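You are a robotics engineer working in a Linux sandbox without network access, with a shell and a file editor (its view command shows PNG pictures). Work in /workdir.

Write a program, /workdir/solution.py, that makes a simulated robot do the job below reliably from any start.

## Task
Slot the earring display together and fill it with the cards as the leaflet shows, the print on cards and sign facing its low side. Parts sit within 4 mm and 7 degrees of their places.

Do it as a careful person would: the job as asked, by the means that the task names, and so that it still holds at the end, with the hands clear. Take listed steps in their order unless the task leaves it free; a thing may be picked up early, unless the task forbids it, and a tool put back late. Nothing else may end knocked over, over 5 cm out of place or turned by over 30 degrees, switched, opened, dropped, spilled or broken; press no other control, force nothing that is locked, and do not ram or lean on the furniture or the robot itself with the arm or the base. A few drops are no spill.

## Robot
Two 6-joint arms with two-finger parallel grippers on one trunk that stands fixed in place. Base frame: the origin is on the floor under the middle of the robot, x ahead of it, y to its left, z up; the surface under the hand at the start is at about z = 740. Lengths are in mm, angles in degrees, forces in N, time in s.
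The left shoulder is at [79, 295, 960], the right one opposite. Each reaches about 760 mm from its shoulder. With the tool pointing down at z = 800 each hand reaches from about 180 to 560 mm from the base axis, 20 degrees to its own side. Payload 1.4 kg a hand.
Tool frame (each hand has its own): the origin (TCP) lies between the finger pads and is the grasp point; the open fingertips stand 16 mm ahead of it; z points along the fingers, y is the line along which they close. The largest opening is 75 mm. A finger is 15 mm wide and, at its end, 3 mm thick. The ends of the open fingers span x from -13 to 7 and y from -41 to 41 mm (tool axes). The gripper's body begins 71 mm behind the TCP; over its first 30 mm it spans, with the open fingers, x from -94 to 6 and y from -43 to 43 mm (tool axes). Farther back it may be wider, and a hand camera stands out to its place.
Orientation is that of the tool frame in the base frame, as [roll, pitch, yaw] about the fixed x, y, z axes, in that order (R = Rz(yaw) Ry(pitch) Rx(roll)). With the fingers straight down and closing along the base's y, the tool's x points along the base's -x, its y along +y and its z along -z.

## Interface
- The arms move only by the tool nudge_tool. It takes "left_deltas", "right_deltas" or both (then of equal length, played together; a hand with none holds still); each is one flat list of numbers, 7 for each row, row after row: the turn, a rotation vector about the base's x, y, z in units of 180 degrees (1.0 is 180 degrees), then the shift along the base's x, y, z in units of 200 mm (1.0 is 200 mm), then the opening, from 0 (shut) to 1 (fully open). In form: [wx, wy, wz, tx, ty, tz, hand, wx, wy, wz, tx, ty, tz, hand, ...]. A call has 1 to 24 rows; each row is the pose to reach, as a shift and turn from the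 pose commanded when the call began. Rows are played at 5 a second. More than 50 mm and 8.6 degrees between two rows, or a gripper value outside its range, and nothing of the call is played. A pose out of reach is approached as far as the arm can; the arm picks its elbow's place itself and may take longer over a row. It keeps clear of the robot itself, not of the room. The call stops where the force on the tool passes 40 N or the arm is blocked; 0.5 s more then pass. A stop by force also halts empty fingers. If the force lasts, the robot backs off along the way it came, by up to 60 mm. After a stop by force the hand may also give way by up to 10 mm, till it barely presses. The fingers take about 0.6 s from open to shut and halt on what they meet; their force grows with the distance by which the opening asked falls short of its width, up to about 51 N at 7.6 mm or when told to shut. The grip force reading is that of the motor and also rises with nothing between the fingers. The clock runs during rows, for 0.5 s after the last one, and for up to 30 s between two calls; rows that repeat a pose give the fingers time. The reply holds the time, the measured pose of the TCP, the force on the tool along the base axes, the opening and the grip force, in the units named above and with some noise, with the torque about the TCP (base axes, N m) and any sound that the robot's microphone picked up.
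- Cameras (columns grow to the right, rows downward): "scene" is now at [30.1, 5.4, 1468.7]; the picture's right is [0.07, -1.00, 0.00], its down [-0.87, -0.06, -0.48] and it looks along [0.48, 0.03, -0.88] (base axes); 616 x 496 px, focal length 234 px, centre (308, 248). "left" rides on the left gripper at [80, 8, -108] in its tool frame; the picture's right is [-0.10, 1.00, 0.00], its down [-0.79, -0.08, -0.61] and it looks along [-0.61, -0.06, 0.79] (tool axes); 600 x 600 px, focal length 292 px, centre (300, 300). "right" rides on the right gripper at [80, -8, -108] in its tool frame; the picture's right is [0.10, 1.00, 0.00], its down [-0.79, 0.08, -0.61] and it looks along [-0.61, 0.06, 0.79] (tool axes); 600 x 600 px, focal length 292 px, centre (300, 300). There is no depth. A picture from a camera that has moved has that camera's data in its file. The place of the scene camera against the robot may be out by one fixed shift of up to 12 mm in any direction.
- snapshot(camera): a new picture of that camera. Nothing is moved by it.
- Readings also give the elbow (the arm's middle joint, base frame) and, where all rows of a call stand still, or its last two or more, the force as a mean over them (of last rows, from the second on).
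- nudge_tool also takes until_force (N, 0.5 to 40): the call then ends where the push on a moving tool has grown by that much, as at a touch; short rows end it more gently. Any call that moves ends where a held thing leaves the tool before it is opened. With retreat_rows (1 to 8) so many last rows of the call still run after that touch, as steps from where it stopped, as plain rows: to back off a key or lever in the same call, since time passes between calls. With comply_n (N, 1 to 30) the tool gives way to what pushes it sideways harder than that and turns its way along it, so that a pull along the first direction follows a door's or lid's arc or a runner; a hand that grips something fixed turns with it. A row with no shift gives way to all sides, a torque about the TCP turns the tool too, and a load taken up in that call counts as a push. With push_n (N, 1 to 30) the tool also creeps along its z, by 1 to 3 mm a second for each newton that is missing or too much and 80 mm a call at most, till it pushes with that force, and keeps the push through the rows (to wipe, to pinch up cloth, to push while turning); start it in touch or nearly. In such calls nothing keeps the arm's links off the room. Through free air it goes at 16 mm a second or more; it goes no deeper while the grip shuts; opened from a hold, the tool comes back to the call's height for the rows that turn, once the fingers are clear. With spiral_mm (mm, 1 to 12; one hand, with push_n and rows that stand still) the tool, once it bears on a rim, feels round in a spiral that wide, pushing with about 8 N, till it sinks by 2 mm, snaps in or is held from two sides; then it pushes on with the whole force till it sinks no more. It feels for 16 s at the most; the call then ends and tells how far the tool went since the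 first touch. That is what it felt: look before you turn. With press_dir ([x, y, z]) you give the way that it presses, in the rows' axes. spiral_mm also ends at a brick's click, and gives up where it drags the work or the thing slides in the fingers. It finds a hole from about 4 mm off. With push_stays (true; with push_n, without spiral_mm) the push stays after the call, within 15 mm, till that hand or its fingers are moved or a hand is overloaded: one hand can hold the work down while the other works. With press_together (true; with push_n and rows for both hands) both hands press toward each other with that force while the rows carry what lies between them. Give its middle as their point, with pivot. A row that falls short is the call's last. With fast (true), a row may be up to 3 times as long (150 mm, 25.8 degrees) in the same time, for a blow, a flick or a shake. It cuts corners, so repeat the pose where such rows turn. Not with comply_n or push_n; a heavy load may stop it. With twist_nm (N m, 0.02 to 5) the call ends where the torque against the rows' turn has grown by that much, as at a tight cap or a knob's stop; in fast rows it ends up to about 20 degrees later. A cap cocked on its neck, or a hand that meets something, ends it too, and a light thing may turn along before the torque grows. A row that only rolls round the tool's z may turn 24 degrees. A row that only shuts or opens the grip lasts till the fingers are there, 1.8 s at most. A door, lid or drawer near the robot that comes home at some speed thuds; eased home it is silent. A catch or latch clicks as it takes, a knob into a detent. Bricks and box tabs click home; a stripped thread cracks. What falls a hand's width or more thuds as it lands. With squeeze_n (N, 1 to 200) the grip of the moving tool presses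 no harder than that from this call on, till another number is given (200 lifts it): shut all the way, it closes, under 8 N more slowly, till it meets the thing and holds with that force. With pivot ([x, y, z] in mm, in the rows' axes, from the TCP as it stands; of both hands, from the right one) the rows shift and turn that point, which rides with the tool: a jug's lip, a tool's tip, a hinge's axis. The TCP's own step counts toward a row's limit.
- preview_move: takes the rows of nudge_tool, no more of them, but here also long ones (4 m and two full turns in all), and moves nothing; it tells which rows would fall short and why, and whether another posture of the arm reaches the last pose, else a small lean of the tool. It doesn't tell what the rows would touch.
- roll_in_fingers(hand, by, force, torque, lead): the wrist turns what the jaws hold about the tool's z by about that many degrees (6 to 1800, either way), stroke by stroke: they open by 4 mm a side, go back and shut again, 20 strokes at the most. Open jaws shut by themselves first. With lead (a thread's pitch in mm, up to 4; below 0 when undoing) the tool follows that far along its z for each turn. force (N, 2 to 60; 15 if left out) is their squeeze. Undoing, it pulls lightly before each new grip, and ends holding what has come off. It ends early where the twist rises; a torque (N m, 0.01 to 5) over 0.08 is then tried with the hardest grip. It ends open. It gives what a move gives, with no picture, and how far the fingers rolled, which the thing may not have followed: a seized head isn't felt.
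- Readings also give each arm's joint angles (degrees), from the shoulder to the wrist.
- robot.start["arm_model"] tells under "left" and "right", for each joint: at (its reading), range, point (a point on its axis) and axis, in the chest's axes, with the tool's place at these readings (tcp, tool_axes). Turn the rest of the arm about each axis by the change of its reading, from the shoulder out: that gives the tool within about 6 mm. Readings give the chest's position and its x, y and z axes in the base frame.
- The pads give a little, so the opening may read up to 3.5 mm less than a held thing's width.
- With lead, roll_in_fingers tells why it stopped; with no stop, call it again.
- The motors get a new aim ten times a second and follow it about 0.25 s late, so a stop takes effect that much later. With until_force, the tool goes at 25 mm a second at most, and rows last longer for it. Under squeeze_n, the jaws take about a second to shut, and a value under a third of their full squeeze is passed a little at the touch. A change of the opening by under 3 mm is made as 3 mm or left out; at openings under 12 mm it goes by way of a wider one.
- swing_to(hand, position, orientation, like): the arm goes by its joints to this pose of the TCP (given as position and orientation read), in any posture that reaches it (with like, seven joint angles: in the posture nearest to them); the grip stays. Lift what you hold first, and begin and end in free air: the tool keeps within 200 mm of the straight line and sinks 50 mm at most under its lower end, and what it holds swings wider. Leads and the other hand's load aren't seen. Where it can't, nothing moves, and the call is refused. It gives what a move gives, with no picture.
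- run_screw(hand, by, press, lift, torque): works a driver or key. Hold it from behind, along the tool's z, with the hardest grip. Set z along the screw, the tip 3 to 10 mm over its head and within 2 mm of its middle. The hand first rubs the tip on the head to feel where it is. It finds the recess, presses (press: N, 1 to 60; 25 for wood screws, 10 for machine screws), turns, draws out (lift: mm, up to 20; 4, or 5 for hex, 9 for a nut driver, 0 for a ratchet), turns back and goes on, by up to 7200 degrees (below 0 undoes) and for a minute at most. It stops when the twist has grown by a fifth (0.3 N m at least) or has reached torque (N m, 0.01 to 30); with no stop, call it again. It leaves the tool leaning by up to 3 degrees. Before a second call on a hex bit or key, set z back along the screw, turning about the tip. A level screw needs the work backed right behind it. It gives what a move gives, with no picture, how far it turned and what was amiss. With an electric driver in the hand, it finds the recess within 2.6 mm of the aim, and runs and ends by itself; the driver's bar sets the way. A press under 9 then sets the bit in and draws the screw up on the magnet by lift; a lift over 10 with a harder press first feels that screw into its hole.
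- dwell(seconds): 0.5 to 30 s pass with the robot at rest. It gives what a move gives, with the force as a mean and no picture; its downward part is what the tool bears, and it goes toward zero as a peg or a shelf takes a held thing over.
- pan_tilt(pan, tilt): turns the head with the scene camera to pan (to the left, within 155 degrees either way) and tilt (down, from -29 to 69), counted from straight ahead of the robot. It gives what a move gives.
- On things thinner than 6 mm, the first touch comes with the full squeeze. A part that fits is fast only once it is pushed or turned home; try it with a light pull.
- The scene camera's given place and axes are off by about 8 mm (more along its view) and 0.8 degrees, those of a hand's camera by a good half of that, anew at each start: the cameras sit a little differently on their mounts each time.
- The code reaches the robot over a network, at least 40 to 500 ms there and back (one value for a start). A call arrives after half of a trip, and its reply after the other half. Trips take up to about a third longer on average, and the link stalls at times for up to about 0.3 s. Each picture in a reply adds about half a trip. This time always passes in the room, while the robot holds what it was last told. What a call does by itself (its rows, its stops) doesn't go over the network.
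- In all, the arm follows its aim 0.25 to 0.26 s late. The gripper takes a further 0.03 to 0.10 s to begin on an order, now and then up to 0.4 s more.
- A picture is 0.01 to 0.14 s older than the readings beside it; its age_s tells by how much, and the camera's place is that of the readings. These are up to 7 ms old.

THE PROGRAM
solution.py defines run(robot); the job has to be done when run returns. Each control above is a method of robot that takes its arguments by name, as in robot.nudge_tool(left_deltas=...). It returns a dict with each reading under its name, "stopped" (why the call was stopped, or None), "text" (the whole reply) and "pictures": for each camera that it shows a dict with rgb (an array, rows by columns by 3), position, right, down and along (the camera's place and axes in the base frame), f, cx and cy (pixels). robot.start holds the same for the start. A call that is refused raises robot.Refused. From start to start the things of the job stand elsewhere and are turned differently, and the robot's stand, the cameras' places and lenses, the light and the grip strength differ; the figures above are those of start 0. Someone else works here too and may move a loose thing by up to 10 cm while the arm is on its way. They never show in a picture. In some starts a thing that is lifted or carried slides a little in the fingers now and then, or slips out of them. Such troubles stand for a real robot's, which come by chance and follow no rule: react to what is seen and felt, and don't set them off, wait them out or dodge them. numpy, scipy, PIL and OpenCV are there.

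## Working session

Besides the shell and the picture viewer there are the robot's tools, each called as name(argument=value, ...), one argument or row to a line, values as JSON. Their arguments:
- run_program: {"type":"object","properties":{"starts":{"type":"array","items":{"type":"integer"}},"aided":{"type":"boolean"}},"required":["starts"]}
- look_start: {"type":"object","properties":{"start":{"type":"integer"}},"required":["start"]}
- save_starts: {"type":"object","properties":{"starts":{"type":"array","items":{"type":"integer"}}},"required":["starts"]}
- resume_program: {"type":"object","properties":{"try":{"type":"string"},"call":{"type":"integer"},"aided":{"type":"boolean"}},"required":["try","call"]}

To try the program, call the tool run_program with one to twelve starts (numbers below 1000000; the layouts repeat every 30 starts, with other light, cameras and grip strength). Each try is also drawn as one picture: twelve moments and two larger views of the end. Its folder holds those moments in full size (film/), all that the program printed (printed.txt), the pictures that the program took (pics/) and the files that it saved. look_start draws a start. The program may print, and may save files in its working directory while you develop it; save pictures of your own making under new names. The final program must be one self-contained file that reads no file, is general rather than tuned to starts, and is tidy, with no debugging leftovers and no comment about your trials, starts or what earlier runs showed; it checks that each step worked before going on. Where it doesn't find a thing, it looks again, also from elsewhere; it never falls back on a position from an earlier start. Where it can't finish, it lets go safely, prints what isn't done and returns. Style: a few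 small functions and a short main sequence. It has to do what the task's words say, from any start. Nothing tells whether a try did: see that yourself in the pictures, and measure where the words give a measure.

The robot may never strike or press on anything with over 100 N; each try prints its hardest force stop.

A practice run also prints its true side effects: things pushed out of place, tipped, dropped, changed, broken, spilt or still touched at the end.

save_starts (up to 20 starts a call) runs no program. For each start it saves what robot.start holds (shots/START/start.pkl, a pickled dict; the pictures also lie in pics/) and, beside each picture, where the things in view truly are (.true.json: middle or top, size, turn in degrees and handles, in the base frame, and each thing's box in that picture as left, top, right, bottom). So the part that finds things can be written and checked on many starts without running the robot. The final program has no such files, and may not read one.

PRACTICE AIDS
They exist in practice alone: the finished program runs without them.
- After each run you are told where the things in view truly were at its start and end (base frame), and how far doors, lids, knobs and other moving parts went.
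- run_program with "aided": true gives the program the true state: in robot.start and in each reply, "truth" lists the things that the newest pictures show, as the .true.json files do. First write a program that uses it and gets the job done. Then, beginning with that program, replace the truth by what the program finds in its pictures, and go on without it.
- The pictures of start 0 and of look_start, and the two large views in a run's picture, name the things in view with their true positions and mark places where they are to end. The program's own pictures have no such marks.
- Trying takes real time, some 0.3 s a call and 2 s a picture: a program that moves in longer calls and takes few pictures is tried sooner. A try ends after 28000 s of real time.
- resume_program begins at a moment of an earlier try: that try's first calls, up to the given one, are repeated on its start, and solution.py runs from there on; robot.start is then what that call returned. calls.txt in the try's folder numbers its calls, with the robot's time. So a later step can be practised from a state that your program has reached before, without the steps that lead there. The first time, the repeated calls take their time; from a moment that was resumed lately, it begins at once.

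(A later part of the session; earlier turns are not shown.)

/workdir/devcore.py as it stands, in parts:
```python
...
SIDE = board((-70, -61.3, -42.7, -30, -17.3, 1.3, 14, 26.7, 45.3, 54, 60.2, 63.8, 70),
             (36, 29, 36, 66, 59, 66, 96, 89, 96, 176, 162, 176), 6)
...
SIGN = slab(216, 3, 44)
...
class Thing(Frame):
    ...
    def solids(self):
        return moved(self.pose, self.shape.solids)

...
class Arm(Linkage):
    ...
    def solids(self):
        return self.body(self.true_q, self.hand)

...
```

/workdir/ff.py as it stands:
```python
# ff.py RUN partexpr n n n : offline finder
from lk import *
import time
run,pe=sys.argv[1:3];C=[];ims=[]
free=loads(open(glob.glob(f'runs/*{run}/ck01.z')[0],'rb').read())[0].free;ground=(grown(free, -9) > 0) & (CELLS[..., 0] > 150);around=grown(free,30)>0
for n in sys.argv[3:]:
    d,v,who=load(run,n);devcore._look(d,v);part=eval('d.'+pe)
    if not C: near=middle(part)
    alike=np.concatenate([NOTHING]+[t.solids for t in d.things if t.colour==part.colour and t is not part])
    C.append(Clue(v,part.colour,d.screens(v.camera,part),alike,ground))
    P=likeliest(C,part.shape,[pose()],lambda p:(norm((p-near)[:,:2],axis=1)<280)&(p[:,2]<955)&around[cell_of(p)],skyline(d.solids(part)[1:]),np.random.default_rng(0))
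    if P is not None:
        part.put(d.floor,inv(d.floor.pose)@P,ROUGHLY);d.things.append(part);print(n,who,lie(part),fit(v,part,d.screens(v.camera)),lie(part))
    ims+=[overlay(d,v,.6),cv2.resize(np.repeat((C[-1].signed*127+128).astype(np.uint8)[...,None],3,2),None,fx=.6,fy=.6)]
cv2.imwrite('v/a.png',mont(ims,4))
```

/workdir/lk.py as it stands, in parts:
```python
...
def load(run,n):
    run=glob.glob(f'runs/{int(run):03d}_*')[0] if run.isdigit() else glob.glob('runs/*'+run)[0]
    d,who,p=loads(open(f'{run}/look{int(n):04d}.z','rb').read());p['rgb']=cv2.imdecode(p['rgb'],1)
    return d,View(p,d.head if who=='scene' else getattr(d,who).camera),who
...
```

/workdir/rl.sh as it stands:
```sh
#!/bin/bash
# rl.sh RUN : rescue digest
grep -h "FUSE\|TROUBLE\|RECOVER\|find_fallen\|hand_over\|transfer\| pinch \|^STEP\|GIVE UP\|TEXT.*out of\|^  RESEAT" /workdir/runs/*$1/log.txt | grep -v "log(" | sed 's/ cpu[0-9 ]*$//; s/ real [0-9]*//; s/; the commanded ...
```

```bash
cd /workdir && cat src/p3_vision.py
```

```text
# ---------------------------------------------------------------- finding edges in pictures

# log(red / green), log(blue / green), and how far from these a colour may be
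COLOURS = {"wood": (0.25, -0.42, 0.25), "walnut": (0.25, -0.22, 0.25), "white": (0.08, -0.13, 0.18),
           "red": (1.0, -0.15, 0.55), "yellow": (0.22, -1.1, 0.5), "green": (-0.42, -0.65, 0.4),
           "blue": (-0.05, 0.15, 0.3), "black": (0.06, -0.1, 0.3), "table": (-0.12, -0.10, 0.16)}
CARD_COLOURS = ("red", "yellow", "green")


def likeness(rgb, colour):
    """From 0 to 1: how well pixels go with a colour, whatever the shade."""
    red, blue, room = COLOURS[colour]
    logs = np.log(np.maximum(rgb, 0) + 6)
    off = ((logs[..., 0] - logs[..., 1] - red) ** 2 + (logs[..., 2] - logs[..., 1] - blue) ** 2) / room ** 2
    like = 1 / (1 + off ** 2)
    if colour in ("black", "white"):
        bright = np.clip((rgb[..., 1] - 55) / 30, 0, 1)
        like *= bright if colour == "white" else 1 - bright
    return like


class Lens:
    def __init__(self, f=292.0, cx=300.0, cy=300.0):
        self.f, self.centre = f, np.array([cx, cy]) - 0.5

    def project(self, points):
        return points[..., :2] / np.maximum(points[..., 2:], 1) * self.f + self.centre


class View(Lens):
    """A picture with its camera."""

    def __init__(self, picture, camera):
        super().__init__(picture["f"], picture["cx"], picture["cy"])
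        self.camera, self.rgb = camera, cv2.GaussianBlur(picture["rgb"].astype(np.float32), (0, 0), 0.5)

    def at(self, pixels):
        pixels = pixels.astype(np.float32)
        return cv2.remap(self.rgb, pixels[..., 0], pixels[..., 1], cv2.INTER_LINEAR, borderMode=cv2.BORDER_REPLICATE)


class Outline:
    """The edge points of a shape that a view shows, and how a small move of the shape shifts them."""

    def __init__(self, view, shape, seen, solids):
        R, eye = seen[:3, :3], inv(seen)[:3, 3]
        points = moved(seen, shape.points)
        pixels = view.project(points)
        facing = ((eye - shape.points)[:, None] * shape.normals).sum(2) > 0
        rays = points / np.maximum(points[:, 2:], 1)
        line = np.cross(rays, shape.along @ R.T)
        line /= np.maximum(norm(line[:, :2], axis=1, keepdims=True), 1e-6)
        rate = line @ R * view.f / np.maximum(points[:, 2:], 1)
        faces = -(rate[:, None] * shape.normals[:, ::-1]).sum(2) * shape.widths
        outward = -np.sign(np.where(facing[:, 0], faces[:, 0], faces[:, 1]))[:, None]
        crease = facing.all(1)
        keep = (facing.any(1) & (points[:, 2] > 30) & (pixels > 4).all(1) & (pixels < 2 * view.centre - 4).all(1)
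                & ~(crease & (abs(faces).min(1) < 2.5)) & (norm(np.cross(unit(points), shape.along @ R.T), axis=1) > 0.15))
        if len(solids) and keep.any():
            keep[keep] = ~hidden(eye, shape.points[keep], solids)
        self.pixels, self.across, self.crease = pixels[keep], (line[:, :2] * outward)[keep], crease[keep]
        self.points, rate = shape.points[keep], (rate * outward)[keep]
        self.rates = np.c_[rate, np.cross(self.points, rate) * RAD]
        self.edge = shape.edge[keep]
        self.mates = np.bincount(self.edge, minlength=1)[self.edge]
        self.share = self.mates ** -0.5 / max((self.mates ** -0.5).sum(), 1e-9)

    def information(self, found=1.0):
        weight = found / (0.16 + 0.05 * self.mates)
        return weight, self.rates.T @ (self.rates * weight[:, None])

    def search(self, view, colour, reach):
        """For each point, the offsets and merits of the likeliest edges across it."""
        steps = np.arange(-reach - 3, reach + 3.1, 0.5)
        pixels = self.pixels[:, None] + steps[:, None] * self.across[:, None]
        along = (self.across[:, ::-1] * (-1, 1))[:, None]
        rgb = (view.at(pixels - along) + view.at(pixels) + view.at(pixels + along)) / 3
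        slope = norm(rgb[:, 6:-4] - rgb[:, 4:-6], axis=2)
        like = likeness(rgb, colour)
        inner, outer = np.maximum(like[:, 2:-10], like[:, :-12]), like[:, 10:-2]
        left, peak, right = slope[:, :-2], slope[:, 1:-1], slope[:, 2:]
        inner, outer = inner[:, :peak.shape[1]], outer[:, :peak.shape[1]]
        contrast = (peak / (rgb[:, 6:-6].mean(2) + 30)) ** 2
        merit = contrast / (contrast + 0.07 ** 2) * ((peak > left) & (peak >= right))
        merit *= 0.1 + 0.9 * inner * np.where(self.crease[:, None], outer, 1 - 0.3 * outer)
        offsets = steps[6:-6] + 0.25 * (left - right) / np.minimum(left - 2 * peak + right, -1e-6)
        best = np.argsort(-merit, axis=1)[:, :2 + int(reach // 8)]
        return np.take_along_axis(offsets, best, 1), np.take_along_axis(merit, best, 1)


def align(outline, offsets, merits, root, prior, reach):
    """The moves (as root @ z, z near prior) that lay most of an outline on found edges, the best first."""
    A = outline.rates @ root
    blur = max(reach / 8, 0.6)

    def agreement(z, width):
        return merits / (1 + ((offsets - (z @ A.T)[..., None]) / width) ** 2) ** 2

    def worth(z, width):
        return 60 * agreement(z, width).max(2) @ outline.share - 0.5 * ((z - prior) ** 2).sum(1)

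    z = np.zeros((1, 6))
    if reach > 3:
        tried = prior + 1.3 * np.random.default_rng(0).normal(size=(int(40 * reach), 6))
        z = np.r_[z, tried[np.argsort(-worth(tried, 2 * blur))[:int(6 + reach ** 2 / 40)]]]
    for width in np.geomspace(1.3 * blur + 0.4, 1, 10):
        found = agreement(z, width)
        target = (found ** 2 * offsets).sum(2) / ((found ** 2).sum(2) + 1e-12)
        weight = outline.information()[0] * found.max(2) / width ** 2
        z = np.linalg.solve(A.T @ (weight[..., None] * A) + np.eye(6), ((weight * target) @ A + prior)[..., None])[..., 0]
    found, chosen = agreement(z, 1.5).max(2), []
    for k in np.argsort(-worth(z, 1)):
        if len(chosen) < 1 + reach // 12 and all(abs(A @ (z[k] - z[other])).max() > 3 for other in chosen):
            chosen.append(k)
    return [(z[k], found[k], target[k]) for k in chosen]


Match = namedtuple("Match", "quality surprise seen information pull")


def match(view, thing, solids, loose=0.0):
    """The best place for a thing's outline near where it is believed to be, or None if it is not in view."""
    root = np.linalg.cholesky(thing.belief.spread(view.camera, thing) + np.diag(np.square(loose) + np.full(6, 1e-6)))

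    def refine(seen, total, limit):
        outline = Outline(view, thing.shape, seen, solids)
        if len(outline.pixels) >= 6:
            reach = np.clip(np.ceil(3 * norm(outline.rates @ root, axis=1).max() + 1), 3, limit)
            for z, found, target in align(outline, *outline.search(view, thing.colour, reach), root, -total, reach):
                if limit > 3:
                    yield from refine(seen @ pose(*(root @ z)), total + z, 20 if reach > 40 else 6 if reach > 6 else 3)
                else:
                    weight, information = outline.information(found)
                    yield Match(found @ outline.share, (total + z) @ (total + z), seen, information, outline.rates.T @ (weight * target))
    matches = refine(thing.belief.between(view.camera, thing)[0], np.zeros(6), 100)
    return max(matches, key=lambda m: 120 * m.quality - m.surprise, default=None)


def fit(view, thing, solids, least=0.3, loose=None):
    """Correct the belief by a thing's outline, and give the share of it that was found.

    Where that is poor, or where a hand holds the thing, it may have shifted by about loose.
    """
    solids = moved(inv(thing.pose), solids)
    best = match(view, thing, solids)
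    if best is None:
        return None
    if loose is not None and (best.quality < 0.6 or best.surprise > 25 or isinstance(thing.parent, Linkage)):
        wider = match(view, thing, solids, loose)
        if wider and wider.quality > 0.45 and 120 * (wider.quality - best.quality) - wider.surprise + best.surprise > 16:
            thing.doubt(loose)
            best = wider
    if best.quality < least or best.surprise > 50:
        return 0.0
    thing.belief.observe(view.camera, thing, best.seen, best.information, best.pull)
    return best.quality


def contrast(view, lines, solids):
    """How much more the first of three lines differs from the other two than these do; None if they are out of sight."""
    pixels = view.project(moved(inv(view.camera.pose), lines))
    covered = hidden(view.camera.pose[:3, 3], lines.reshape(-1, 3), solids).reshape(3, -1)
    along, across = unit(pixels[0, -1] - pixels[0, 0]), pixels[1] - pixels[2]
    seen = ((abs(pixels - view.centre) < view.centre).all(2) & ~covered).all(0) & (abs(across @ (along[1], -along[0])) > 6)
    if seen.mean() < 0.25:
        return None
    logs = np.log(view.at(pixels)[:, seen].mean(1) + 6)
    return norm(logs[1:] - logs[0], axis=1).min() - norm(logs[1] - logs[2])


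# ---------------------------------------------------------------- finding things on the table

TABLE_Z = 740.0
CELL = 3.0
CORNER = np.array([90.0, -750.0])
CELLS = np.dstack(np.mgrid[:300, :500]) * CELL + CORNER


def cell_of(points):
    index = np.clip(np.round((points[..., :2] - CORNER) / CELL).astype(int), 0, np.array(CELLS.shape[:2]) - 1)
    return index[..., 0], index[..., 1]


def grown(mask, size):
    cells = 2 * int(abs(size) / CELL) + 1
    disc = cv2.getStructuringElement(cv2.MORPH_ELLIPSE, (cells, cells))
    return (cv2.dilate if size > 0 else cv2.erode)(mask.astype(np.float32), disc)


def uncovered(view, solids):
    """The pixels that none of the solids covers."""
    mask = np.ones(view.rgb.shape[:2], np.uint8)
    for corners in moved(inv(view.camera.pose), solids):
        if corners[:, 2].min() > 5:
            cv2.fillConvexPoly(mask, cv2.convexHull(view.project(corners).round().astype(np.int32)), 0)
    return mask


def from_above(view, height, solids):
    """The picture laid on a level over the table, and the cells that the solids leave in sight."""
    points = moved(inv(view.camera.pose), np.dstack([CELLS, np.full(CELLS.shape[:2], TABLE_Z + height)]))
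    pixels = view.project(points).astype(np.float32)
    sight = cv2.remap(uncovered(view, solids), pixels[..., 0], pixels[..., 1], cv2.INTER_NEAREST)
    return view.at(pixels), (sight > 0) & (points[..., 2] > 50)


def bare(rgb, sight):
    """The cells that show the bare table, and the table's usual brightness."""
    logs = np.log(cv2.blur(rgb, (2, 2)) + 6)
    looks = logs - logs[..., 1:2] * (1, 0, 1)
    weight = sight * likeness(rgb, "table") * (norm(CELLS - (430, 0), axis=2) < 400)
    usual = np.median(looks[weight >= 0.6 * weight.max()], 0)
    return (abs(looks - usual) < (0.07, 0.45, 0.1)).all(2), np.exp(usual[1]) - 6


def candidates(view, thing, solids, count=5):
    """The likeliest places on the table of a block of this thing's size and colour."""
    length, width, height = thing.shape.size
    rgb, sight = from_above(view, height, solids)
    table, brightness = bare(rgb, sight)
    shade = rgb[..., 1] / brightness
    like = likeness(rgb, thing.colour) * np.clip((0.9 - shade if thing.colour == "walnut" else shade - 0.45) / 0.25, 0, 1)
    signed = (np.where(table, -1, like) * sight).astype(np.float32)
    reach = int(np.hypot(length, width) / 2 / CELL) + 8
    offsets = np.dstack(np.mgrid[-reach:reach + 1, -reach:reach + 1]) * CELL
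    yaws, scores = np.arange(0, 180, 3), []
    for yaw in yaws:
        outside = (abs(offsets @ pose(rz=yaw)[:2, :2]) - (length / 2, width / 2)).max(2)
        inside, ring = (outside < -1) & (outside > -30), (outside > 4) & (outside < 16)
        kernel = (inside / inside.sum() - ring / ring.sum()).astype(np.float32)
        scores.append(cv2.filter2D(signed, -1, kernel, borderType=cv2.BORDER_CONSTANT))
    best, turn, places = np.max(scores, 0), np.argmax(scores, 0), []
    for _ in range(count):
        at = np.unravel_index(best.argmax(), best.shape)
        if best[at] > 0.5:
            places.append((best[at], pose(*CELLS[at], rz=yaws[turn[at]])))
        best[norm(CELLS - CELLS[at], axis=2) < 0.5 * width + 15] = 0
    return places


def lay_of_land(view, known):
    """Where the table is free to lay things on, and how high unknown things may stand on it and beside it."""
    rgb, sight = from_above(view, 0, known)
    free = np.maximum(grown(grown(bare(rgb, sight)[0], -4), 4), grown(~sight & (abs(CELLS[..., 1]) < 650), 7))
    labels, stats = cv2.connectedComponentsWithStats(grown(grown(free, 13), -13).astype(np.uint8))[1:3]
    free = labels == 1 + stats[1:, cv2.CC_STAT_AREA].argmax()
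    eye = view.camera.pose[:3, 3]
    standing, heights = ~free, np.zeros(free.shape)
    for height in range(20, 301, 20):
        heights[standing] = height
        standing = standing & ~free[cell_of(eye[:2] + (CELLS - eye[:2]) / (1 - height / (eye[2] - TABLE_Z)))]
    broad = grown(grown(free, -25), 25) > 0
    front = np.percentile(CELLS[broad.argmax(0), 0, 0][broad.any(0)], 50)
    middle = CELLS[..., 1][broad & (CELLS[..., 0] < front + 150)]
    beside = np.maximum(middle.min() - CELLS[..., 1], CELLS[..., 1] - middle.max())
    heights = np.where(beside > -50, np.minimum(heights, np.clip(1.5 * beside - 50, 30, 220)), heights)
    heights = np.minimum(heights, np.maximum(0.5 * CELLS[..., 0], 200))
    heights[CELLS[..., 0] < front + 45] = 0
    return free, TABLE_Z + grown(heights, 7)


# ---------------------------------------------------------------- finding a part that has fallen

def balanced(rgb, table):
    """A picture without its colour cast, judged by pixels that show the table."""
    if len(table) < 200:
        return rgb
    logs = np.log(table + 6)
    cast = np.median(logs - logs[:, 1:2], 0) - (COLOURS["table"][0], 0, COLOURS["table"][1])
    return (rgb + 6) * np.exp(-np.clip(cast, -0.2, 0.2), dtype=np.float32) - 6


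def skyline(solids):
    """How high the table and these solids on it reach in each cell."""
    tops = np.full(CELLS.shape[:2], TABLE_Z, np.float32)
    for corners in sorted(solids, key=lambda corners: corners[:, 2].max()):
        cv2.fillConvexPoly(tops, cv2.convexHull(np.c_[cell_of(corners)[::-1]].astype(np.int32)), corners[:, 2].max())
    return grown(tops, 7)


class Clue:
    """Where a picture shows a part's colour in front of known things of other colours, and how far it sees there."""

    def __init__(self, view, colour, solids, alike, ground):
        self.lens, self.camera = view, view.camera.pose
        eye, rays = self.camera[:3, 3], self.rays(*np.mgrid[2:view.rgb.shape[0]:4, 2:view.rgb.shape[1]:4])
        solids = np.concatenate([solids, [block((-999, 2000), (-2000, 2000), (0, TABLE_Z))]])
        self.depth = 1500 * np.array([depths(eye, eye + 1500 * row, solids) for row in rays])
        ends = eye + rays * self.depth[..., None]
        known = np.where(ends[..., 2] < TABLE_Z + 3, ground[cell_of(ends)], ends[..., 2] < TABLE_Z + 130) & (self.depth < 1400)
        rgb = balanced(view.rgb, view.rgb[2::4, 2::4][known & (ends[..., 2] < TABLE_Z + 3)])
        rival = np.max([likeness(rgb, other) for other in ("table", "wood", "walnut") if other != colour], 0)
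        signed = np.tanh(4 * (likeness(rgb, colour) - np.maximum(rival, 0.35)))
        if colour in CARD_COLOURS:
            signed = np.maximum(signed, 1.3 * likeness(rgb, "white") - 1)
        signed = np.minimum(signed, cv2.resize(known.astype(np.float32), signed.shape[::-1]))
        self.signed = np.pad((signed * cv2.erode(uncovered(view, alike), np.ones((3, 3))))[1:-1, 1:-1], 1)

    def rays(self, rows, columns):
        flat = (np.stack([columns, rows], -1) - self.lens.centre) / self.lens.f
        return np.concatenate([flat, np.ones_like(flat[..., :1])], -1) @ self.camera[:3, :3].T

    def spots(self, random, count):
        """Random points over the table that the picture shows in the colour."""
        rows, columns = np.nonzero(self.signed > 0.5)
        chosen = random.integers(max(len(rows), 1), size=count * (len(rows) > 0))
        rows, columns = rows[chosen], columns[chosen]
        rays = self.rays(rows, columns)
        nearer = random.exponential(25, len(rows)) * random.integers(2, size=len(rows))
        return self.camera[:3, 3] + rays * (self.depth[rows // 4, columns // 4] - nearer)[:, None]

    def merit(self, places, points, areas, near):
        """For each place of a skin, the area near a point that it would account for, less that which it would belie."""
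        seen = inv(self.camera) @ places
        points = points @ seen[:, :3, :3].transpose(0, 2, 1) + seen[:, None, :3, 3]
        depth = np.maximum(points[..., 2], 30)
        size = np.maximum(-(areas @ seen[:, :3, :3].transpose(0, 2, 1) * points).sum(2), 0) / depth ** 3
        columns, rows = np.clip(self.lens.project(points).round(), 0, np.array(self.signed.shape[::-1]) - 1).astype(int).T
        shown = depth < self.depth[rows // 4, columns // 4].T + 10
        return (self.signed[rows, columns].T * shown * size).sum(1) * max(moved(inv(self.camera), near)[2], 100) ** 2


def likeliest(clues, shape, guesses, allowed, tops, random):
    """The place of a shape that goes best with the clues and rests on something, among those whose middles are allowed; or None."""
    points, areas = skin(shape.solids)
    middle = points.mean(0)
    spots = np.concatenate([clue.spots(random, 20000) for clue in clues])
    spots = random.permutation(spots[allowed(spots)])[:4000]
    if len(spots) < 10:
        return None

    def poses(turns, shifts):
        M = np.tile(np.eye(4), (len(shifts), 1, 1))
        M[:, :3, :3], M[:, :3, 3] = turns.as_matrix(), shifts
        return M

    def merit(places):
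        placed = points @ places[:, :3, :3].transpose(0, 2, 1) + places[:, None, :3, 3]
        sunk = np.maximum(TABLE_Z - 2 - placed[..., 2].min(1), 0)
        aloft = np.maximum((placed[..., 2] - tops[cell_of(placed)]).min(1) - 10, 0)
        shown = sum(clue.merit(places, points, areas, near) for clue in clues)
        return (shown - (sunk + aloft) * norm(areas, axis=1).sum() / 150) * allowed(placed.mean(1))
    near = np.median(spots, 0)
    turns = random.uniform(-180, 180, (len(spots), 3))
    turns[::2, :2] = random.choice((-90, 0, 90), len(turns[::2]))[:, None] * (1, 0)
    turns = Rotation.from_euler("xyz", turns, degrees=True)
    places = np.concatenate([guesses, poses(turns, spots - turns.apply(random.choice(points, len(spots))))])
    places = places[np.argsort(-merit(places))]
    for count, size in zip(np.geomspace(60, 4, 30).astype(int), np.geomspace(shape.size.max() / 4, 1, 30)):
        steps = random.normal(0, size, (count * 20, 6)) * random.integers(2, size=(count * 20, 6))
        steps[::20] = 0
        radii = norm(np.cross(points[:, None] - middle, np.eye(3)), axis=2).max(0)
        turns = Rotation.from_rotvec(steps[:, 3:] / radii)
        tried = places[:count].repeat(20, 0) @ poses(turns, steps[:, :3] + middle - turns.apply(middle))
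        merits = merit(tried).reshape(count, 20)
        places = tried.reshape(count, 20, 4, 4)[np.arange(count), merits.argmax(1)][np.argsort(-merits.max(1))]
    return places[0] if merits.max() > 0 else None
```

```bash
cd /workdir && python3 ff.py 039_start80 'astray()[0]' 190 194 198 && ./rl.sh 039_start80 40 | head -50; python3 -c "
from devcore import *
print(SIDE.solids.mean((0,1)), SIDE.size, SIGN.solids.mean((0,1)), SIGN.size)"
```

```text
190 scene mid[445.3 -363.1 792.1] x[9.9 -1.0 0.3] y[1.1 9.9 -0.9] z[-0.2 1.0 10.0] 0.5196621167987354 mid[444.9 -365.3 791.3] x[9.9 -1.5 -0.0] y[1.5 9.9 -0.0] z[0.0 0.0 10.0]
194 right mid[444.3 -359.8 795.2] x[10.0 -0.9 0.4] y[0.9 10.0 -0.4] z[-0.3 0.5 10.0] 0.5522016885533111 mid[444.8 -362.6 791.4] x[10.0 -1.0 0.1] y[1.0 9.9 0.7] z[-0.1 -0.7 10.0]
198 right mid[446.8 -363.5 791.9] x[9.9 -1.3 0.2] y[1.3 9.9 -0.6] z[-0.1 0.6 10.0] 0.6313751859682257 mid[445.4 -364.5 790.7] x[10.0 -1.0 -0.0] y[1.0 9.9 0.8] z[-0.1 -0.8 10.0]
[0] [1] [2]   FUSE side 20
  TROUBLE the right : INJECTED (right ha
R177   TROUBLE the side has fallen out of sig
R219   TROUBLE the side has fallen out of sig
R257   TROUBLE no way to look at the side
  TROUBLE no way to look at the side
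  TROUBLE the right arm fell short
  TROUBLE the side has fallen out of sig
R294   TROUBLE the right arm fell short
  TROUBLE no way to look at the side
  TROUBLE the side has fallen out of sig
R329   TROUBLE the side has fallen out of sig
R367   TROUBLE the side has fallen out of sig
R408   TROUBLE the side has fallen out of sig
R449   TROUBLE no way to look at the side
  TROUBLE the side has fallen out of sig
    self.find_fallen(part)
  File "solution.py", line 1773, in find
GIVE UP
[ 9.5   0.   45.29] [140   6 176] [ 0.  0. 22.] [216.   3.  44.]
```

View /workdir/v/a.png

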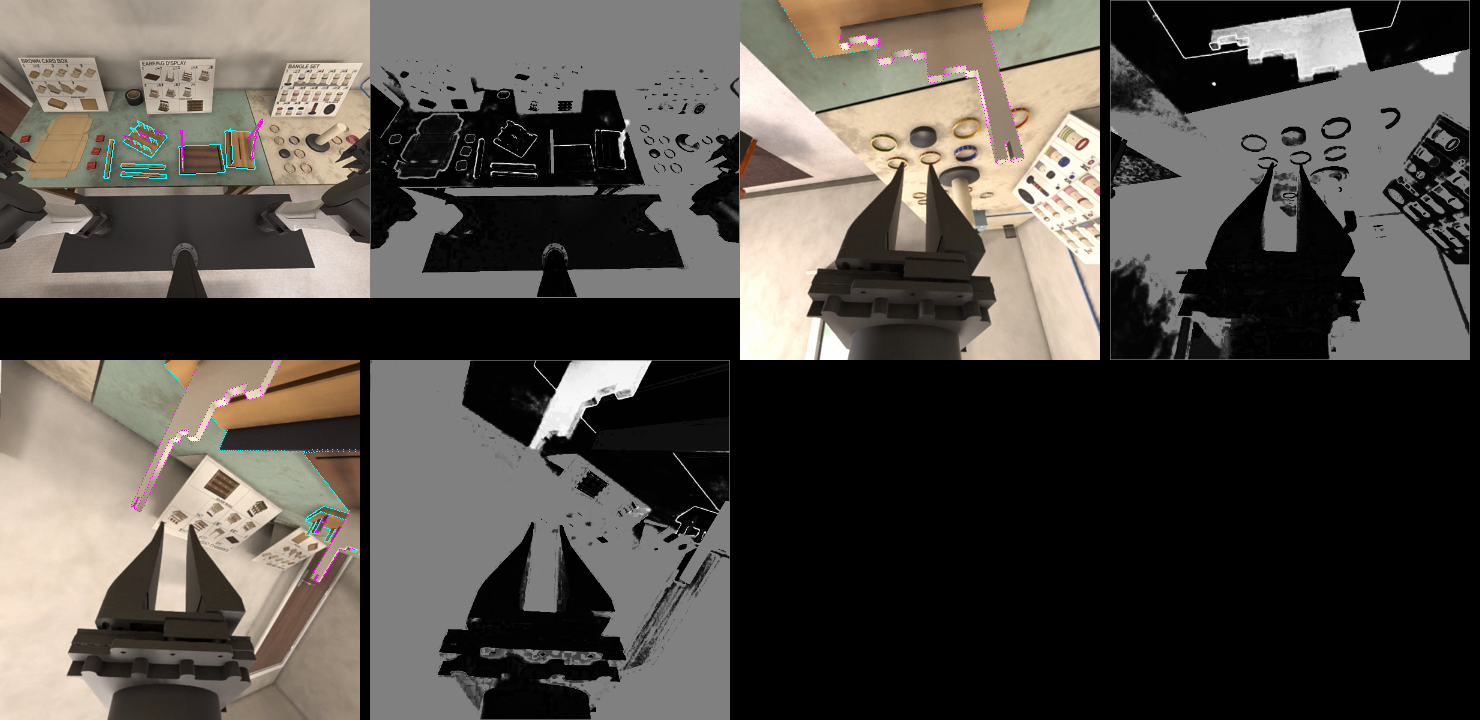

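```bash
cd /workdir && ls runs/039_start63 | grep look | awk -F'look|.z' '$2>1090' | head -20 | tr '\n' ' '; grep -n "FUSE sign" -A14 runs/039_start63/log.txt | cut -c1-200; python3 ff.py 039_start63 'astray()[0]' 1097 1101 1104
```

```text
look1095.z look1097.z look1101.z look1104.z look1108.z look1112.z look1116.z look1118.z look1121.z look1124.z look1134.z look1136.z look1140.z look1143.z look1147.z look1150.z look1154.z look1158.z look1162.z look1165.z 613:  FUSE sign 33
614-   STOPPED 1086 INJECTED (right hand): left the tool [364.7 -176.7 815.3]
615-  TROUBLE the right arm was stopped: INJECTED (right hand): left the tool
616-  RECOVER 1086 None
617- 1093 t1840 go right n2 q[-55, -8, 98, 72, 0, 0]
618- 1095 t1841 look scene base80 holder72 stand76 rail67 rail76 rail78 side68 side73 yell58 gree47 red55 yell61 gree57 red58 gree60 red58 yell61
619- 1097 t1843 look scene base80 holder72 stand76 rail66 rail76 rail78 side68 side73 yell57 gree48 red55 yell61 gree58 red58 gree59 red58 yell61
620- 1099 t1851 go right n1 q[14, 4, 125, 44, -12, 110]
621- 1101 t1852 look right stand75 base55 rail72 side61 rail82
622- 1101 t1852 orient mid[174.7 -359.4 772.0] x[-0.0 10.0 -0.2] y[7.3 0.2 6.9] z[6.9 -0.2 -7.3] orientedFalse
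623- 1102 t1858 go right n1 q[17, -29, 134, 64, -25, 95]
624- 1104 t1859 look right stand79
625- 1106 t1870 go left n1 q[-48, 19, 101, 58, -59, 105]
626- 1108 t1871 look left 
627- 1108 t1871 orient mid[174.5 -35.4 890.1] x[0.3 10.0 0.1] y[9.7 -0.3 2.3] z[2.3 0.0 -9.7] orientedFalse
1101 right mid[179.8 -315.1 847.8] x[-2.7 2.1 -9.4] y[8.1 5.8 -1.0] z[5.2 -7.9 -3.3] 0.0 mid[179.8 -315.1 847.8] x[-2.7 2.1 -9.4] y[8.1 5.8 -1.0] z[5.2 -7.9 -3.3]
1104 right mid[165.8 -311.2 828.3] x[0.2 -7.7 6.3] y[9.0 2.9 3.3] z[-4.4 5.6 7.0] 0.31255197182828975 mid[170.9 -311.3 828.8] x[0.2 -7.8 6.2] y[9.2 2.6 3.0] z[-4.0 5.6 7.3]
```

View /workdir/v/a.png

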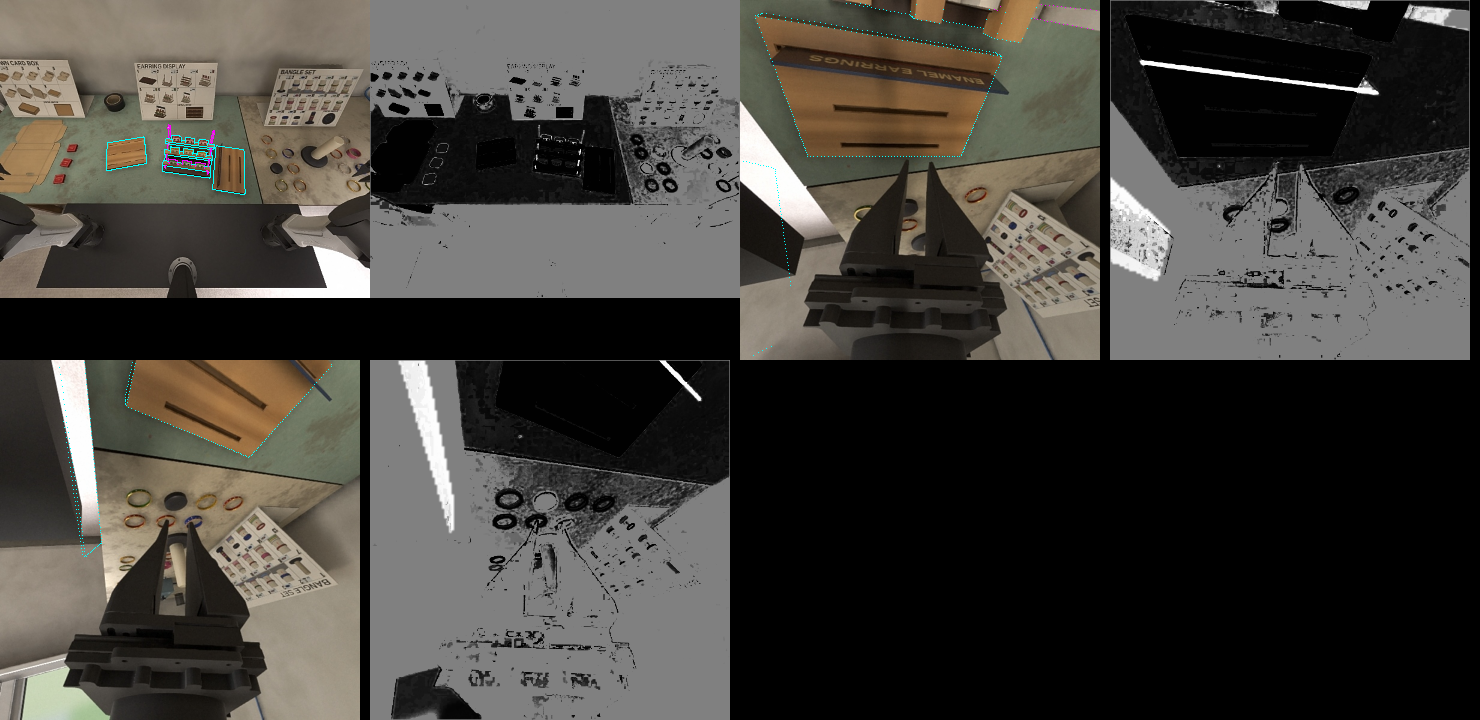

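```bash
cd /workdir && cat src/p5_bench.py src/p6_survey.py && python3 -c "
from lk import *
d,v,w=load('039_start63',1101)
for u in [(200,85),(300,105),(200,115),(250,200),(30,330),(450,300),(600-20,200)]:
    print(u, v.rgb[u[1],u[0]].round())
print(d.edge)
"
```

```text
# ---------------------------------------------------------------- the work place

PLATE = np.array([block((-75, 160), (-420, 420), (788, 895))])
SHOULDERS = np.array([block((15, 110), (y - 50, y + 50), (895, 1060)) for y in (-300, 300)])
FREE = 18.0
# how far a thing may shift at a touch: on the table, in the fingers, and in a slot
LYING = np.array([1, 1, 0.003, 0.001, 0.001, 0.4])
PINCHED = np.array([0.6, 0.1, 0.6, 0.2, 0.8, 0.15])
SLID = np.array([8, 0.4, 4, 0.8, 4, 0.6])
ROUGHLY = np.array([2.5, 2.5, 2.5, 5, 5, 5])
SLOTTED = {SIDE: np.array([0.2, 0.15, 0.3, 0.9, 0.2, 0.1]), RAIL: np.array([0.6, 0.2, 0.5, 0.6, 0.25, 0.1]),
           CARD: np.array([0.3, 0.2, 0.3, 1.5, 0.3, 0.4]), SIGN: np.array([0.6, 0.3, 0.3, 1.0, 0.15, 0.15])}


class Bench:
    """The robot, the things that it has found, and the ways between them."""

    def __init__(self, robot):
        self.robot, self.belief, self.random = robot, Belief(), np.random.default_rng(0)
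        self.table = Frame(self.belief, None, pose(z=TABLE_Z), (0, 0, 2, 0.1, 0.1, 0))
        self.floor = Frame(self.belief, self.table, np.eye(4), np.zeros(6))  # what has fallen lies on this, any way round
        self.arms = self.left, self.right = [Arm(robot, self.belief, name) for name in ("left", "right")]
        self.head = Frame(self.belief, None, np.eye(4), (7, 7, 11, 0.6, 0.6, 0.6))
        self.things, self.seats, self.free, self.heights = [], {}, None, np.full(CELLS.shape[:2], TABLE_Z)
        self.margin, self.edge = 40.0, 0.0
        for arm in self.arms:
            self.belief.observe(self.table, arm, inv(self.table.pose) @ arm.pose, np.diag([0.06, 0.06, 0.06, 0, 0, 0]))
            fit(View(robot.start["pictures"][arm.name], arm.camera), arm.fingers, NOTHING)

    def other(self, arm):
        return self.right if arm is self.left else self.left

    def solids(self, *without):
        standing = [t.solids for t in self.things if t not in without and t.parent not in self.arms]
        return np.concatenate([PLATE] + standing)

    def clearance(self, arm, without=(), extra=NOTHING, alone=False):
        """A function that tells how far the arm, at some joint angles with some hand, is from everything."""
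        fixed = np.concatenate([self.solids(*without), extra])
        other = np.concatenate([self.other(arm).solids, self.other(arm).claim])

        def clear(q, hand):
            body = arm.body(q, hand)
            points = np.concatenate([body.reshape(-1, 3), body.mean(1)])
            least = min(gap(body, fixed, 50), gap(body[:-1], SHOULDERS, 50), (points[:, 2] - self.heights[cell_of(points)]).min())
            if body[:-2, :, 0].min() < PLATE[..., 0].max() + 60:
                least = min(least, gap(body[:-2], moved(arm.misreading(q), PLATE), 50) - 5)
            return least if alone else min(least, gap(body, other, 75) - 25)
        return clear

    # ---- looking

    def view(self, arm=None):
        """A new picture from a hand, once it has come to rest, or from the head."""
        if arm:
            arm.read(self.robot.dwell(seconds=0.5))
            return View(self.robot.snapshot(camera=arm.name)["pictures"][arm.name], arm.camera)
        picture = self.robot.snapshot(camera="scene")["pictures"]["scene"]
        self.head.local = camera_read(picture)
        return View(picture, self.head)

    def screens(self, camera, *without):
        bodies = [a.solids[:-3] if a.camera is camera else a.solids for a in self.arms]
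        return np.concatenate([self.solids(*without)] + bodies)

    def drop(self, part):
        """Count a part as fallen."""
        self.things.remove(part)
        self.seats.pop(part, None)
        part.put(self.floor, inv(self.floor.pose) @ part.pose, ROUGHLY)

    def slack(self, thing):
        return LYING if thing.parent is self.table else PINCHED if thing.parent in self.arms else SLOTTED.get(thing.shape, LYING)

    def touch(self, bearer, hard=1.0):
        """Allow for a thing, and all that stands on it, having shifted a little."""
        for thing in self.things:
            if thing.bearer is bearer:
                self.belief.fade(thing.index, 1 if thing is bearer else 0.9, self.slack(thing) * (hard if thing is bearer else 1))

    def look(self, view):
        """Fit all things in a picture, the surest and plainest first; gives the share of each that was found."""
        def plain(thing):
            outline = Outline(view, thing.shape, inv(view.camera.pose) @ thing.pose, NOTHING)
            return thing.parent is self.table, len(outline.pixels) * thing.shape.size[1] * (3 if thing.shape is BASE else 1)
        for arm in self.arms:
            if view.camera is arm.camera and arm.opening > 25 and not arm.held:
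                fit(view, arm.fingers, NOTHING, 0.6)
        for thing in self.things:
            if thing.parent is self.table:
                thing.doubt(LYING * (0.2 if thing.shape is BASE else 0.5))
        return {thing: fit(view, thing, self.screens(view.camera), loose=SLID if thing.parent in self.arms else 4 * self.slack(thing))
                for thing in sorted(self.things, key=plain, reverse=True) if thing.colour}

    def haze(self, camera, thing, anchors, solids):
        """How unsure a thing would be against the anchors after a picture from this camera pose."""
        def information(t):
            own = Outline(Lens(), t.shape, inv(camera) @ t.pose, moved(inv(t.pose), solids)).information(0.6)[1]
            back = adjoint(inv(t.pose) @ thing.pose)
            return back.T @ own @ back
        loose = inv(sum(map(information, anchors)) + np.diag([0.3, 0.3, 0.3, 3, 3, 3])) if anchors else np.zeros((6, 6))
        seen = information(thing)
        return inv(inv(np.eye(6) + seen @ loose) @ seen + 0.1 * np.eye(6)).diagonal()

    def viewpoints(self, arm, middle, front, count):
        """Random joint angles from which the hand's camera sees a point, if need be from a front, clear of everything."""
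        clear, hand, found = self.clearance(arm), arm.hand, []
        least = (-180, min(15, (930 - middle[2]) / 4), 170, -30, -28, 14) if self.margin == FREE else (-180, 30, 270, -30, -28, 14)
        for turn, slope, far, roll, across, up in self.random.uniform(least, (180, 75, 380, 30, 28, 36), (3000, 6)):
            sight = pose(*middle, rz=turn) @ pose(ry=90 + slope) @ pose(z=-far, rz=90 + roll)
            q = arm.joints(sight @ pose(rx=-up) @ pose(ry=across) @ inv(arm.camera.seat))
            if arm.leeway(q) > 4 and (front is None or sight[:3, 2] @ front < -0.6) and clear(q, hand) > self.margin + 5:
                found.append(q)
                if len(found) == count:
                    break
        return found

    def watch(self, arm, thing, anchors=(), elsewhere=False, front=None):
        """Take the hand's camera to where it sees a thing well, unless it does already."""
        middle, weights = thing.solids.mean((0, 1)), (1, 1, 1, 0.3, 1, 1)
        solids, now = np.concatenate([self.solids(), self.other(arm).solids]), arm.true_q

        def cost(q):
            screens = np.concatenate([solids, arm.body(q, arm.hand)[:-3]])
            way = norm(q - now)
            haze = np.sqrt(self.haze(arm.tool(q) @ arm.camera.seat, thing, anchors, screens) @ weights)
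            return haze * (1 + way / 500) * (3 if elsewhere and way < 35 else 1) * (0.7 if way == 0 else 1)
        options = self.viewpoints(arm, middle, front, 40) + [now] * (not elsewhere)
        for q in sorted(options, key=cost)[:6]:
            way = [] if q is now else self.route(arm, q)
            if way is not None:
                return self.go(arm, way)
        raise Trouble(f"no way to look at the {thing.name}")

    # ---- moving

    def wander(self, arm, q, towards):
        """Joint angles a random step on: up and in towards the shoulder, or part of the way to others."""
        if self.random.random() < 0.5:
            return q + (towards - q) * self.random.uniform(0, 0.7, 6) + self.random.normal((0, -5, 0, 0, 0, 0), 7)
        tool = arm.tool(q)
        inward = unit((arm.shoulder - tool)[:3, 3] * (1, 1, 0)) * self.random.uniform(-0.1, 1.2)
        return arm.joints(pose(*self.random.uniform(15, 130) * (inward + self.random.normal((0, 0, 1), 0.2))) @ tool)

    def route(self, arm, goal):
        """Joint angles that lead the arm to a goal clear of everything, by a wide margin and with its load over the table if it can; or None."""
        clear, hand = self.clearance(arm), arm.hand
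        ends = [(arm.tool(q), clear(q, hand)) for q in (arm.true_q, goal)]

        def passable(q):
            here = arm.tool(q)[:3, 3]
            need = min(margin, *(max(room - 3, min(room - 0.5, 3)) + 0.15 * norm(here - tool[:3, 3]) for tool, room in ends))
            return here[0] > min(edge + 90, *(tool[0, 3] - 8 for tool, _ in ends)) and clear(q, hand) >= need

        def joined(a, b):
            dense = arm.steps(a, b, 16)[::-1]
            return all(map(passable, dense[0::4] + dense[2::4] + dense[1::2]))

        def shortened(way):
            far = next((k for k in range(len(way) - 1, 1, -1) if joined(way[0], way[k])), 1)
            return way[far:] if far == len(way) - 1 else [way[far]] + shortened(way[far:])
        wide = max(self.margin, 32)
        for margin, edge, tries in [(wide, self.edge, 150)] * bool(arm.held) + [(wide, -999, 150), (self.margin, -999, 900)]:
            if joined(arm.true_q, goal):
                return [goal]
            trees = [[arm.true_q]], [[goal]]
            for k in range(tries):
                own, other = trees[k % 2], trees[1 - k % 2]
                branch = own[self.random.integers(len(own))]
                q = self.wander(arm, branch[-1], other[0][0])
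                if arm.leeway(q) > 2 and joined(branch[-1], q):
                    own.append(branch + [q])
                    near = min(other, key=lambda b: norm(b[-1] - q))
                    if joined(q, near[-1]):
                        return shortened(near + own[-1][::-1] if k % 2 else own[-1] + near[::-1])
        return None

    def go(self, arm, way):
        if way:
            arm.recount()
            arm.follow([q for q in way for _ in range(2)][:-1])

    def travel(self, arm, goal, then=(), stay=False):
        """Go to a goal; unless it is to stay, the other arm makes way if it is too near there or at the joint angles that follow."""
        other = self.other(arm)
        crowded = not stay and any(gap(arm.body(q, arm.hand), other.solids, 70) < 25 + FREE for q in [goal, *then])
        way = None if crowded else self.route(arm, goal)
        if way is None and not stay and norm(other.true_q - other.rest) > 10:
            self.go(other, self.route(other, other.rest))
            way = self.route(arm, goal)
        if way is None:
            raise Trouble(f"no free way for the {arm.name} arm")
        self.go(arm, way)

    def park(self):
        for arm in self.arms:
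            if norm(arm.true_q - arm.rest) > 10:
                self.travel(arm, arm.rest)

    def way_out(self, arm, clear, tool, hand, rise=0.0):
        """Joint angles from a tool pose, first risen upright, out to free air; and the least room on that way."""
        inward = unit((arm.shoulder - tool)[:3, 3] * (1, 1, 0))
        best = None, -99.0
        for direction in unit(np.array([(0, 0, 1), (0, 0, 1) - tool[:3, 2], 0.45 * inward + (0, 0, 1), -tool[:3, 2]])):
            way, least = [], 99.0
            for length in range(0, 150, 8):
                way.append(arm.joints(pose(*direction * length) @ raised(tool, rise)))
                room = clear(way[-1], hand)
                least = min(least, arm.leeway(way[-1]), room + max(4 - length / 4, 0))
                if least <= best[1] or least < 0:
                    break
                if room > FREE - length / 16 and length >= 16:
                    best = way, least
                    break
            if best[1] > 5:
                break
        return best


# ---------------------------------------------------------------- finding the parts

ROUGH = (6, 6, 0.1, 0.02, 0.02, 2.5)
SPOTS = [(190, 0), (190, 270), (190, -270), (400, 0), (400, 400), (400, -400), (620, 200), (620, -200)]


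class Survey(Bench):
    """Finds the kit at the start, and again whatever has been moved."""

    def __init__(self, robot):
        super().__init__(robot)

        def loose(name, shape, colour, yaw):
            return Thing(name, shape, colour, self.table, pose(rz=yaw), np.zeros(6))
        self.base = loose("base", BASE, "walnut", -90)
        self.stand = loose("holder of the sides", SIDE_HOLDER, "wood", 0)
        self.holder = loose("card holder", CARD_HOLDER, "wood", -90)
        self.rails = [loose("rail", RAIL, "wood", 90) for _ in range(3)]
        slotted = (0.3, 0.2, 0.1, 0.7, 0.1, 0.2)
        self.sides = [Thing("side", SIDE, "white", self.stand, pose(0, y, 6), slotted) for y in (0, -52)]
        self.sign = Thing("sign", SIGN, "blue", self.stand, pose(0, 52, 6, rz=180), slotted)
        self.cards = [Thing("card", CARD, None, self.holder, pose(x, y, 6), (0.4, 0.3, 0.3, 2.5, 0.3, 0.6))
                      for y in (54.6, -3.4, -61.4) for x in (-66, 0, 66)]

    def lying(self, place):
        """A pose laid flat on the table, as seen from the table."""
        place = inv(self.table.pose) @ place
        return pose(*place[:2, 3], rz=heading(place))

    def group(self, thing):
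        """A thing and all that stands on it."""
        return [thing] + [t for t in self.sides + self.rails + self.cards + [self.sign] if t.bearer is thing is not t]

    def locate(self, view, thing):
        """Search a whole picture for a thing that lies on the table."""
        group, belief, former = self.group(thing), self.belief, (thing.parent, thing.seat)
        solids, trials = self.screens(view.camera, *group), []

        def trial(place):
            thing.put(self.table, place, 40 * LYING)
            belief.observe(view.camera, thing, belief.between(view.camera, thing)[0], np.diag([0.06, 0.06, 0, 0, 0, 0.2]))
            return fit(view, thing, np.concatenate([solids] + [t.solids for t in group])) or 0
        before = belief.x.copy(), belief.P.copy()
        for score, place in candidates(view, thing, solids):
            place = place if place[:2, 0] @ former[1][:2, 0] > 0 else place @ pose(rz=180)
            if gap(moved(self.table.pose @ place, thing.shape.solids), self.solids(*group)) > -6:
                trials.append((trial(place) + score / 2, place))
                belief.x, belief.P = before[0].copy(), before[1].copy()
        merit, place = max(trials, key=lambda t: t[0], default=(0, None))
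        if merit < 1.1:
            thing.put(*former, ROUGH)
            return False
        self.things += [t for t in group if t not in self.things]
        trial(place)
        thing.doubt(3 * LYING)
        return True

    def overview(self, pan):
        self.park()
        self.robot.pan_tilt(pan=pan, tilt=60)
        self.head.doubt((1, 1, 1, 0.1, 0.1, 0.1))
        return self.view()

    def search(self, thing):
        """Look for a thing from the head, and then from the hands all over the table."""
        if any(self.locate(self.overview(pan), thing) for pan in (0, 20, -20)):
            return
        for x, y in SPOTS:
            arm, dummy = self.arms[y < 0], Thing("table", RAIL, None, self.table, pose(x, y, rz=90), [0] * 6)
            self.watch(arm, dummy)
            view = self.view(arm)
            self.look(view)
            if self.locate(view, thing):
                return
        raise Trouble(f"the {thing.name} is nowhere to be seen")

    def confirm(self, arm, thing):
        """Is a thing on the table still where it was? If not, find it."""
        thing.doubt(2 * LYING)
        view = self.view(arm)
        if (self.look(view)[thing] or 0) > 0.4:
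            return True
        if not self.locate(view, thing):
            self.search(thing)
        return False

    def tints(self, view):
        """For each card, how much of each colour the picture shows on its upper part."""
        eye, solids, tints = view.camera.pose[:3, 3], self.screens(view.camera, *self.cards), []
        for card in self.cards:
            points = moved(card.pose, np.mgrid[-15:16:5, :1, 42:55:4].reshape(3, -1).T)
            pixels = view.project(moved(inv(view.camera.pose), points))
            others = np.concatenate([solids] + [c.solids for c in self.cards if c is not card])
            seen = ~hidden(eye, points, others) & (abs(pixels - view.centre) < view.centre).all(1)
            area = abs(unit(eye - points) @ card.pose[:3, 1]) * (view.f / norm(eye - points, axis=1)) ** 2
            tints.append([likeness(view.at(pixels[None])[0], colour) @ (seen * area) for colour in CARD_COLOURS])
        return np.array(tints)

    def survey(self):
        overview = self.overview(0)
        for thing in (self.base, self.stand, self.holder):
            if not self.locate(overview, thing):
                self.search(thing)
        missing = [rail for rail in self.rails if not self.locate(overview, rail)]
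        self.free, self.heights = lay_of_land(overview, self.solids()[1:])
        tints = self.tints(overview)
        for arm, holder in zip(self.arms, (self.holder, self.stand)):
            for thing in (holder, self.base, holder, self.base):
                self.watch(arm, thing, elsewhere=True)
                view = self.view(arm)
                self.look(view)
                tints += self.tints(view)
            self.park()
        for card, column in zip(self.cards, linear_sum_assignment(np.repeat(-unit(tints), 3, 1))[1]):
            card.colour = CARD_COLOURS[column // 3]
            card.name = card.colour + " card"
        self.margin = FREE
        for rail in missing:
            self.search(rail)
        self.free, self.heights = lay_of_land(self.overview(0), self.solids()[1:])
        self.edge = np.percentile(CELLS[self.free, 0], 1)
(200, 85) [101.  76.  52.]
(300, 105) [87. 61. 40.]
(200, 115) [58. 40. 32.]
(250, 200) [96. 67. 40.]
(30, 330) [33. 29. 28.]
(450, 300) [138. 123.  97.]
(580, 200) [ 95. 102.  85.]
195.0
```

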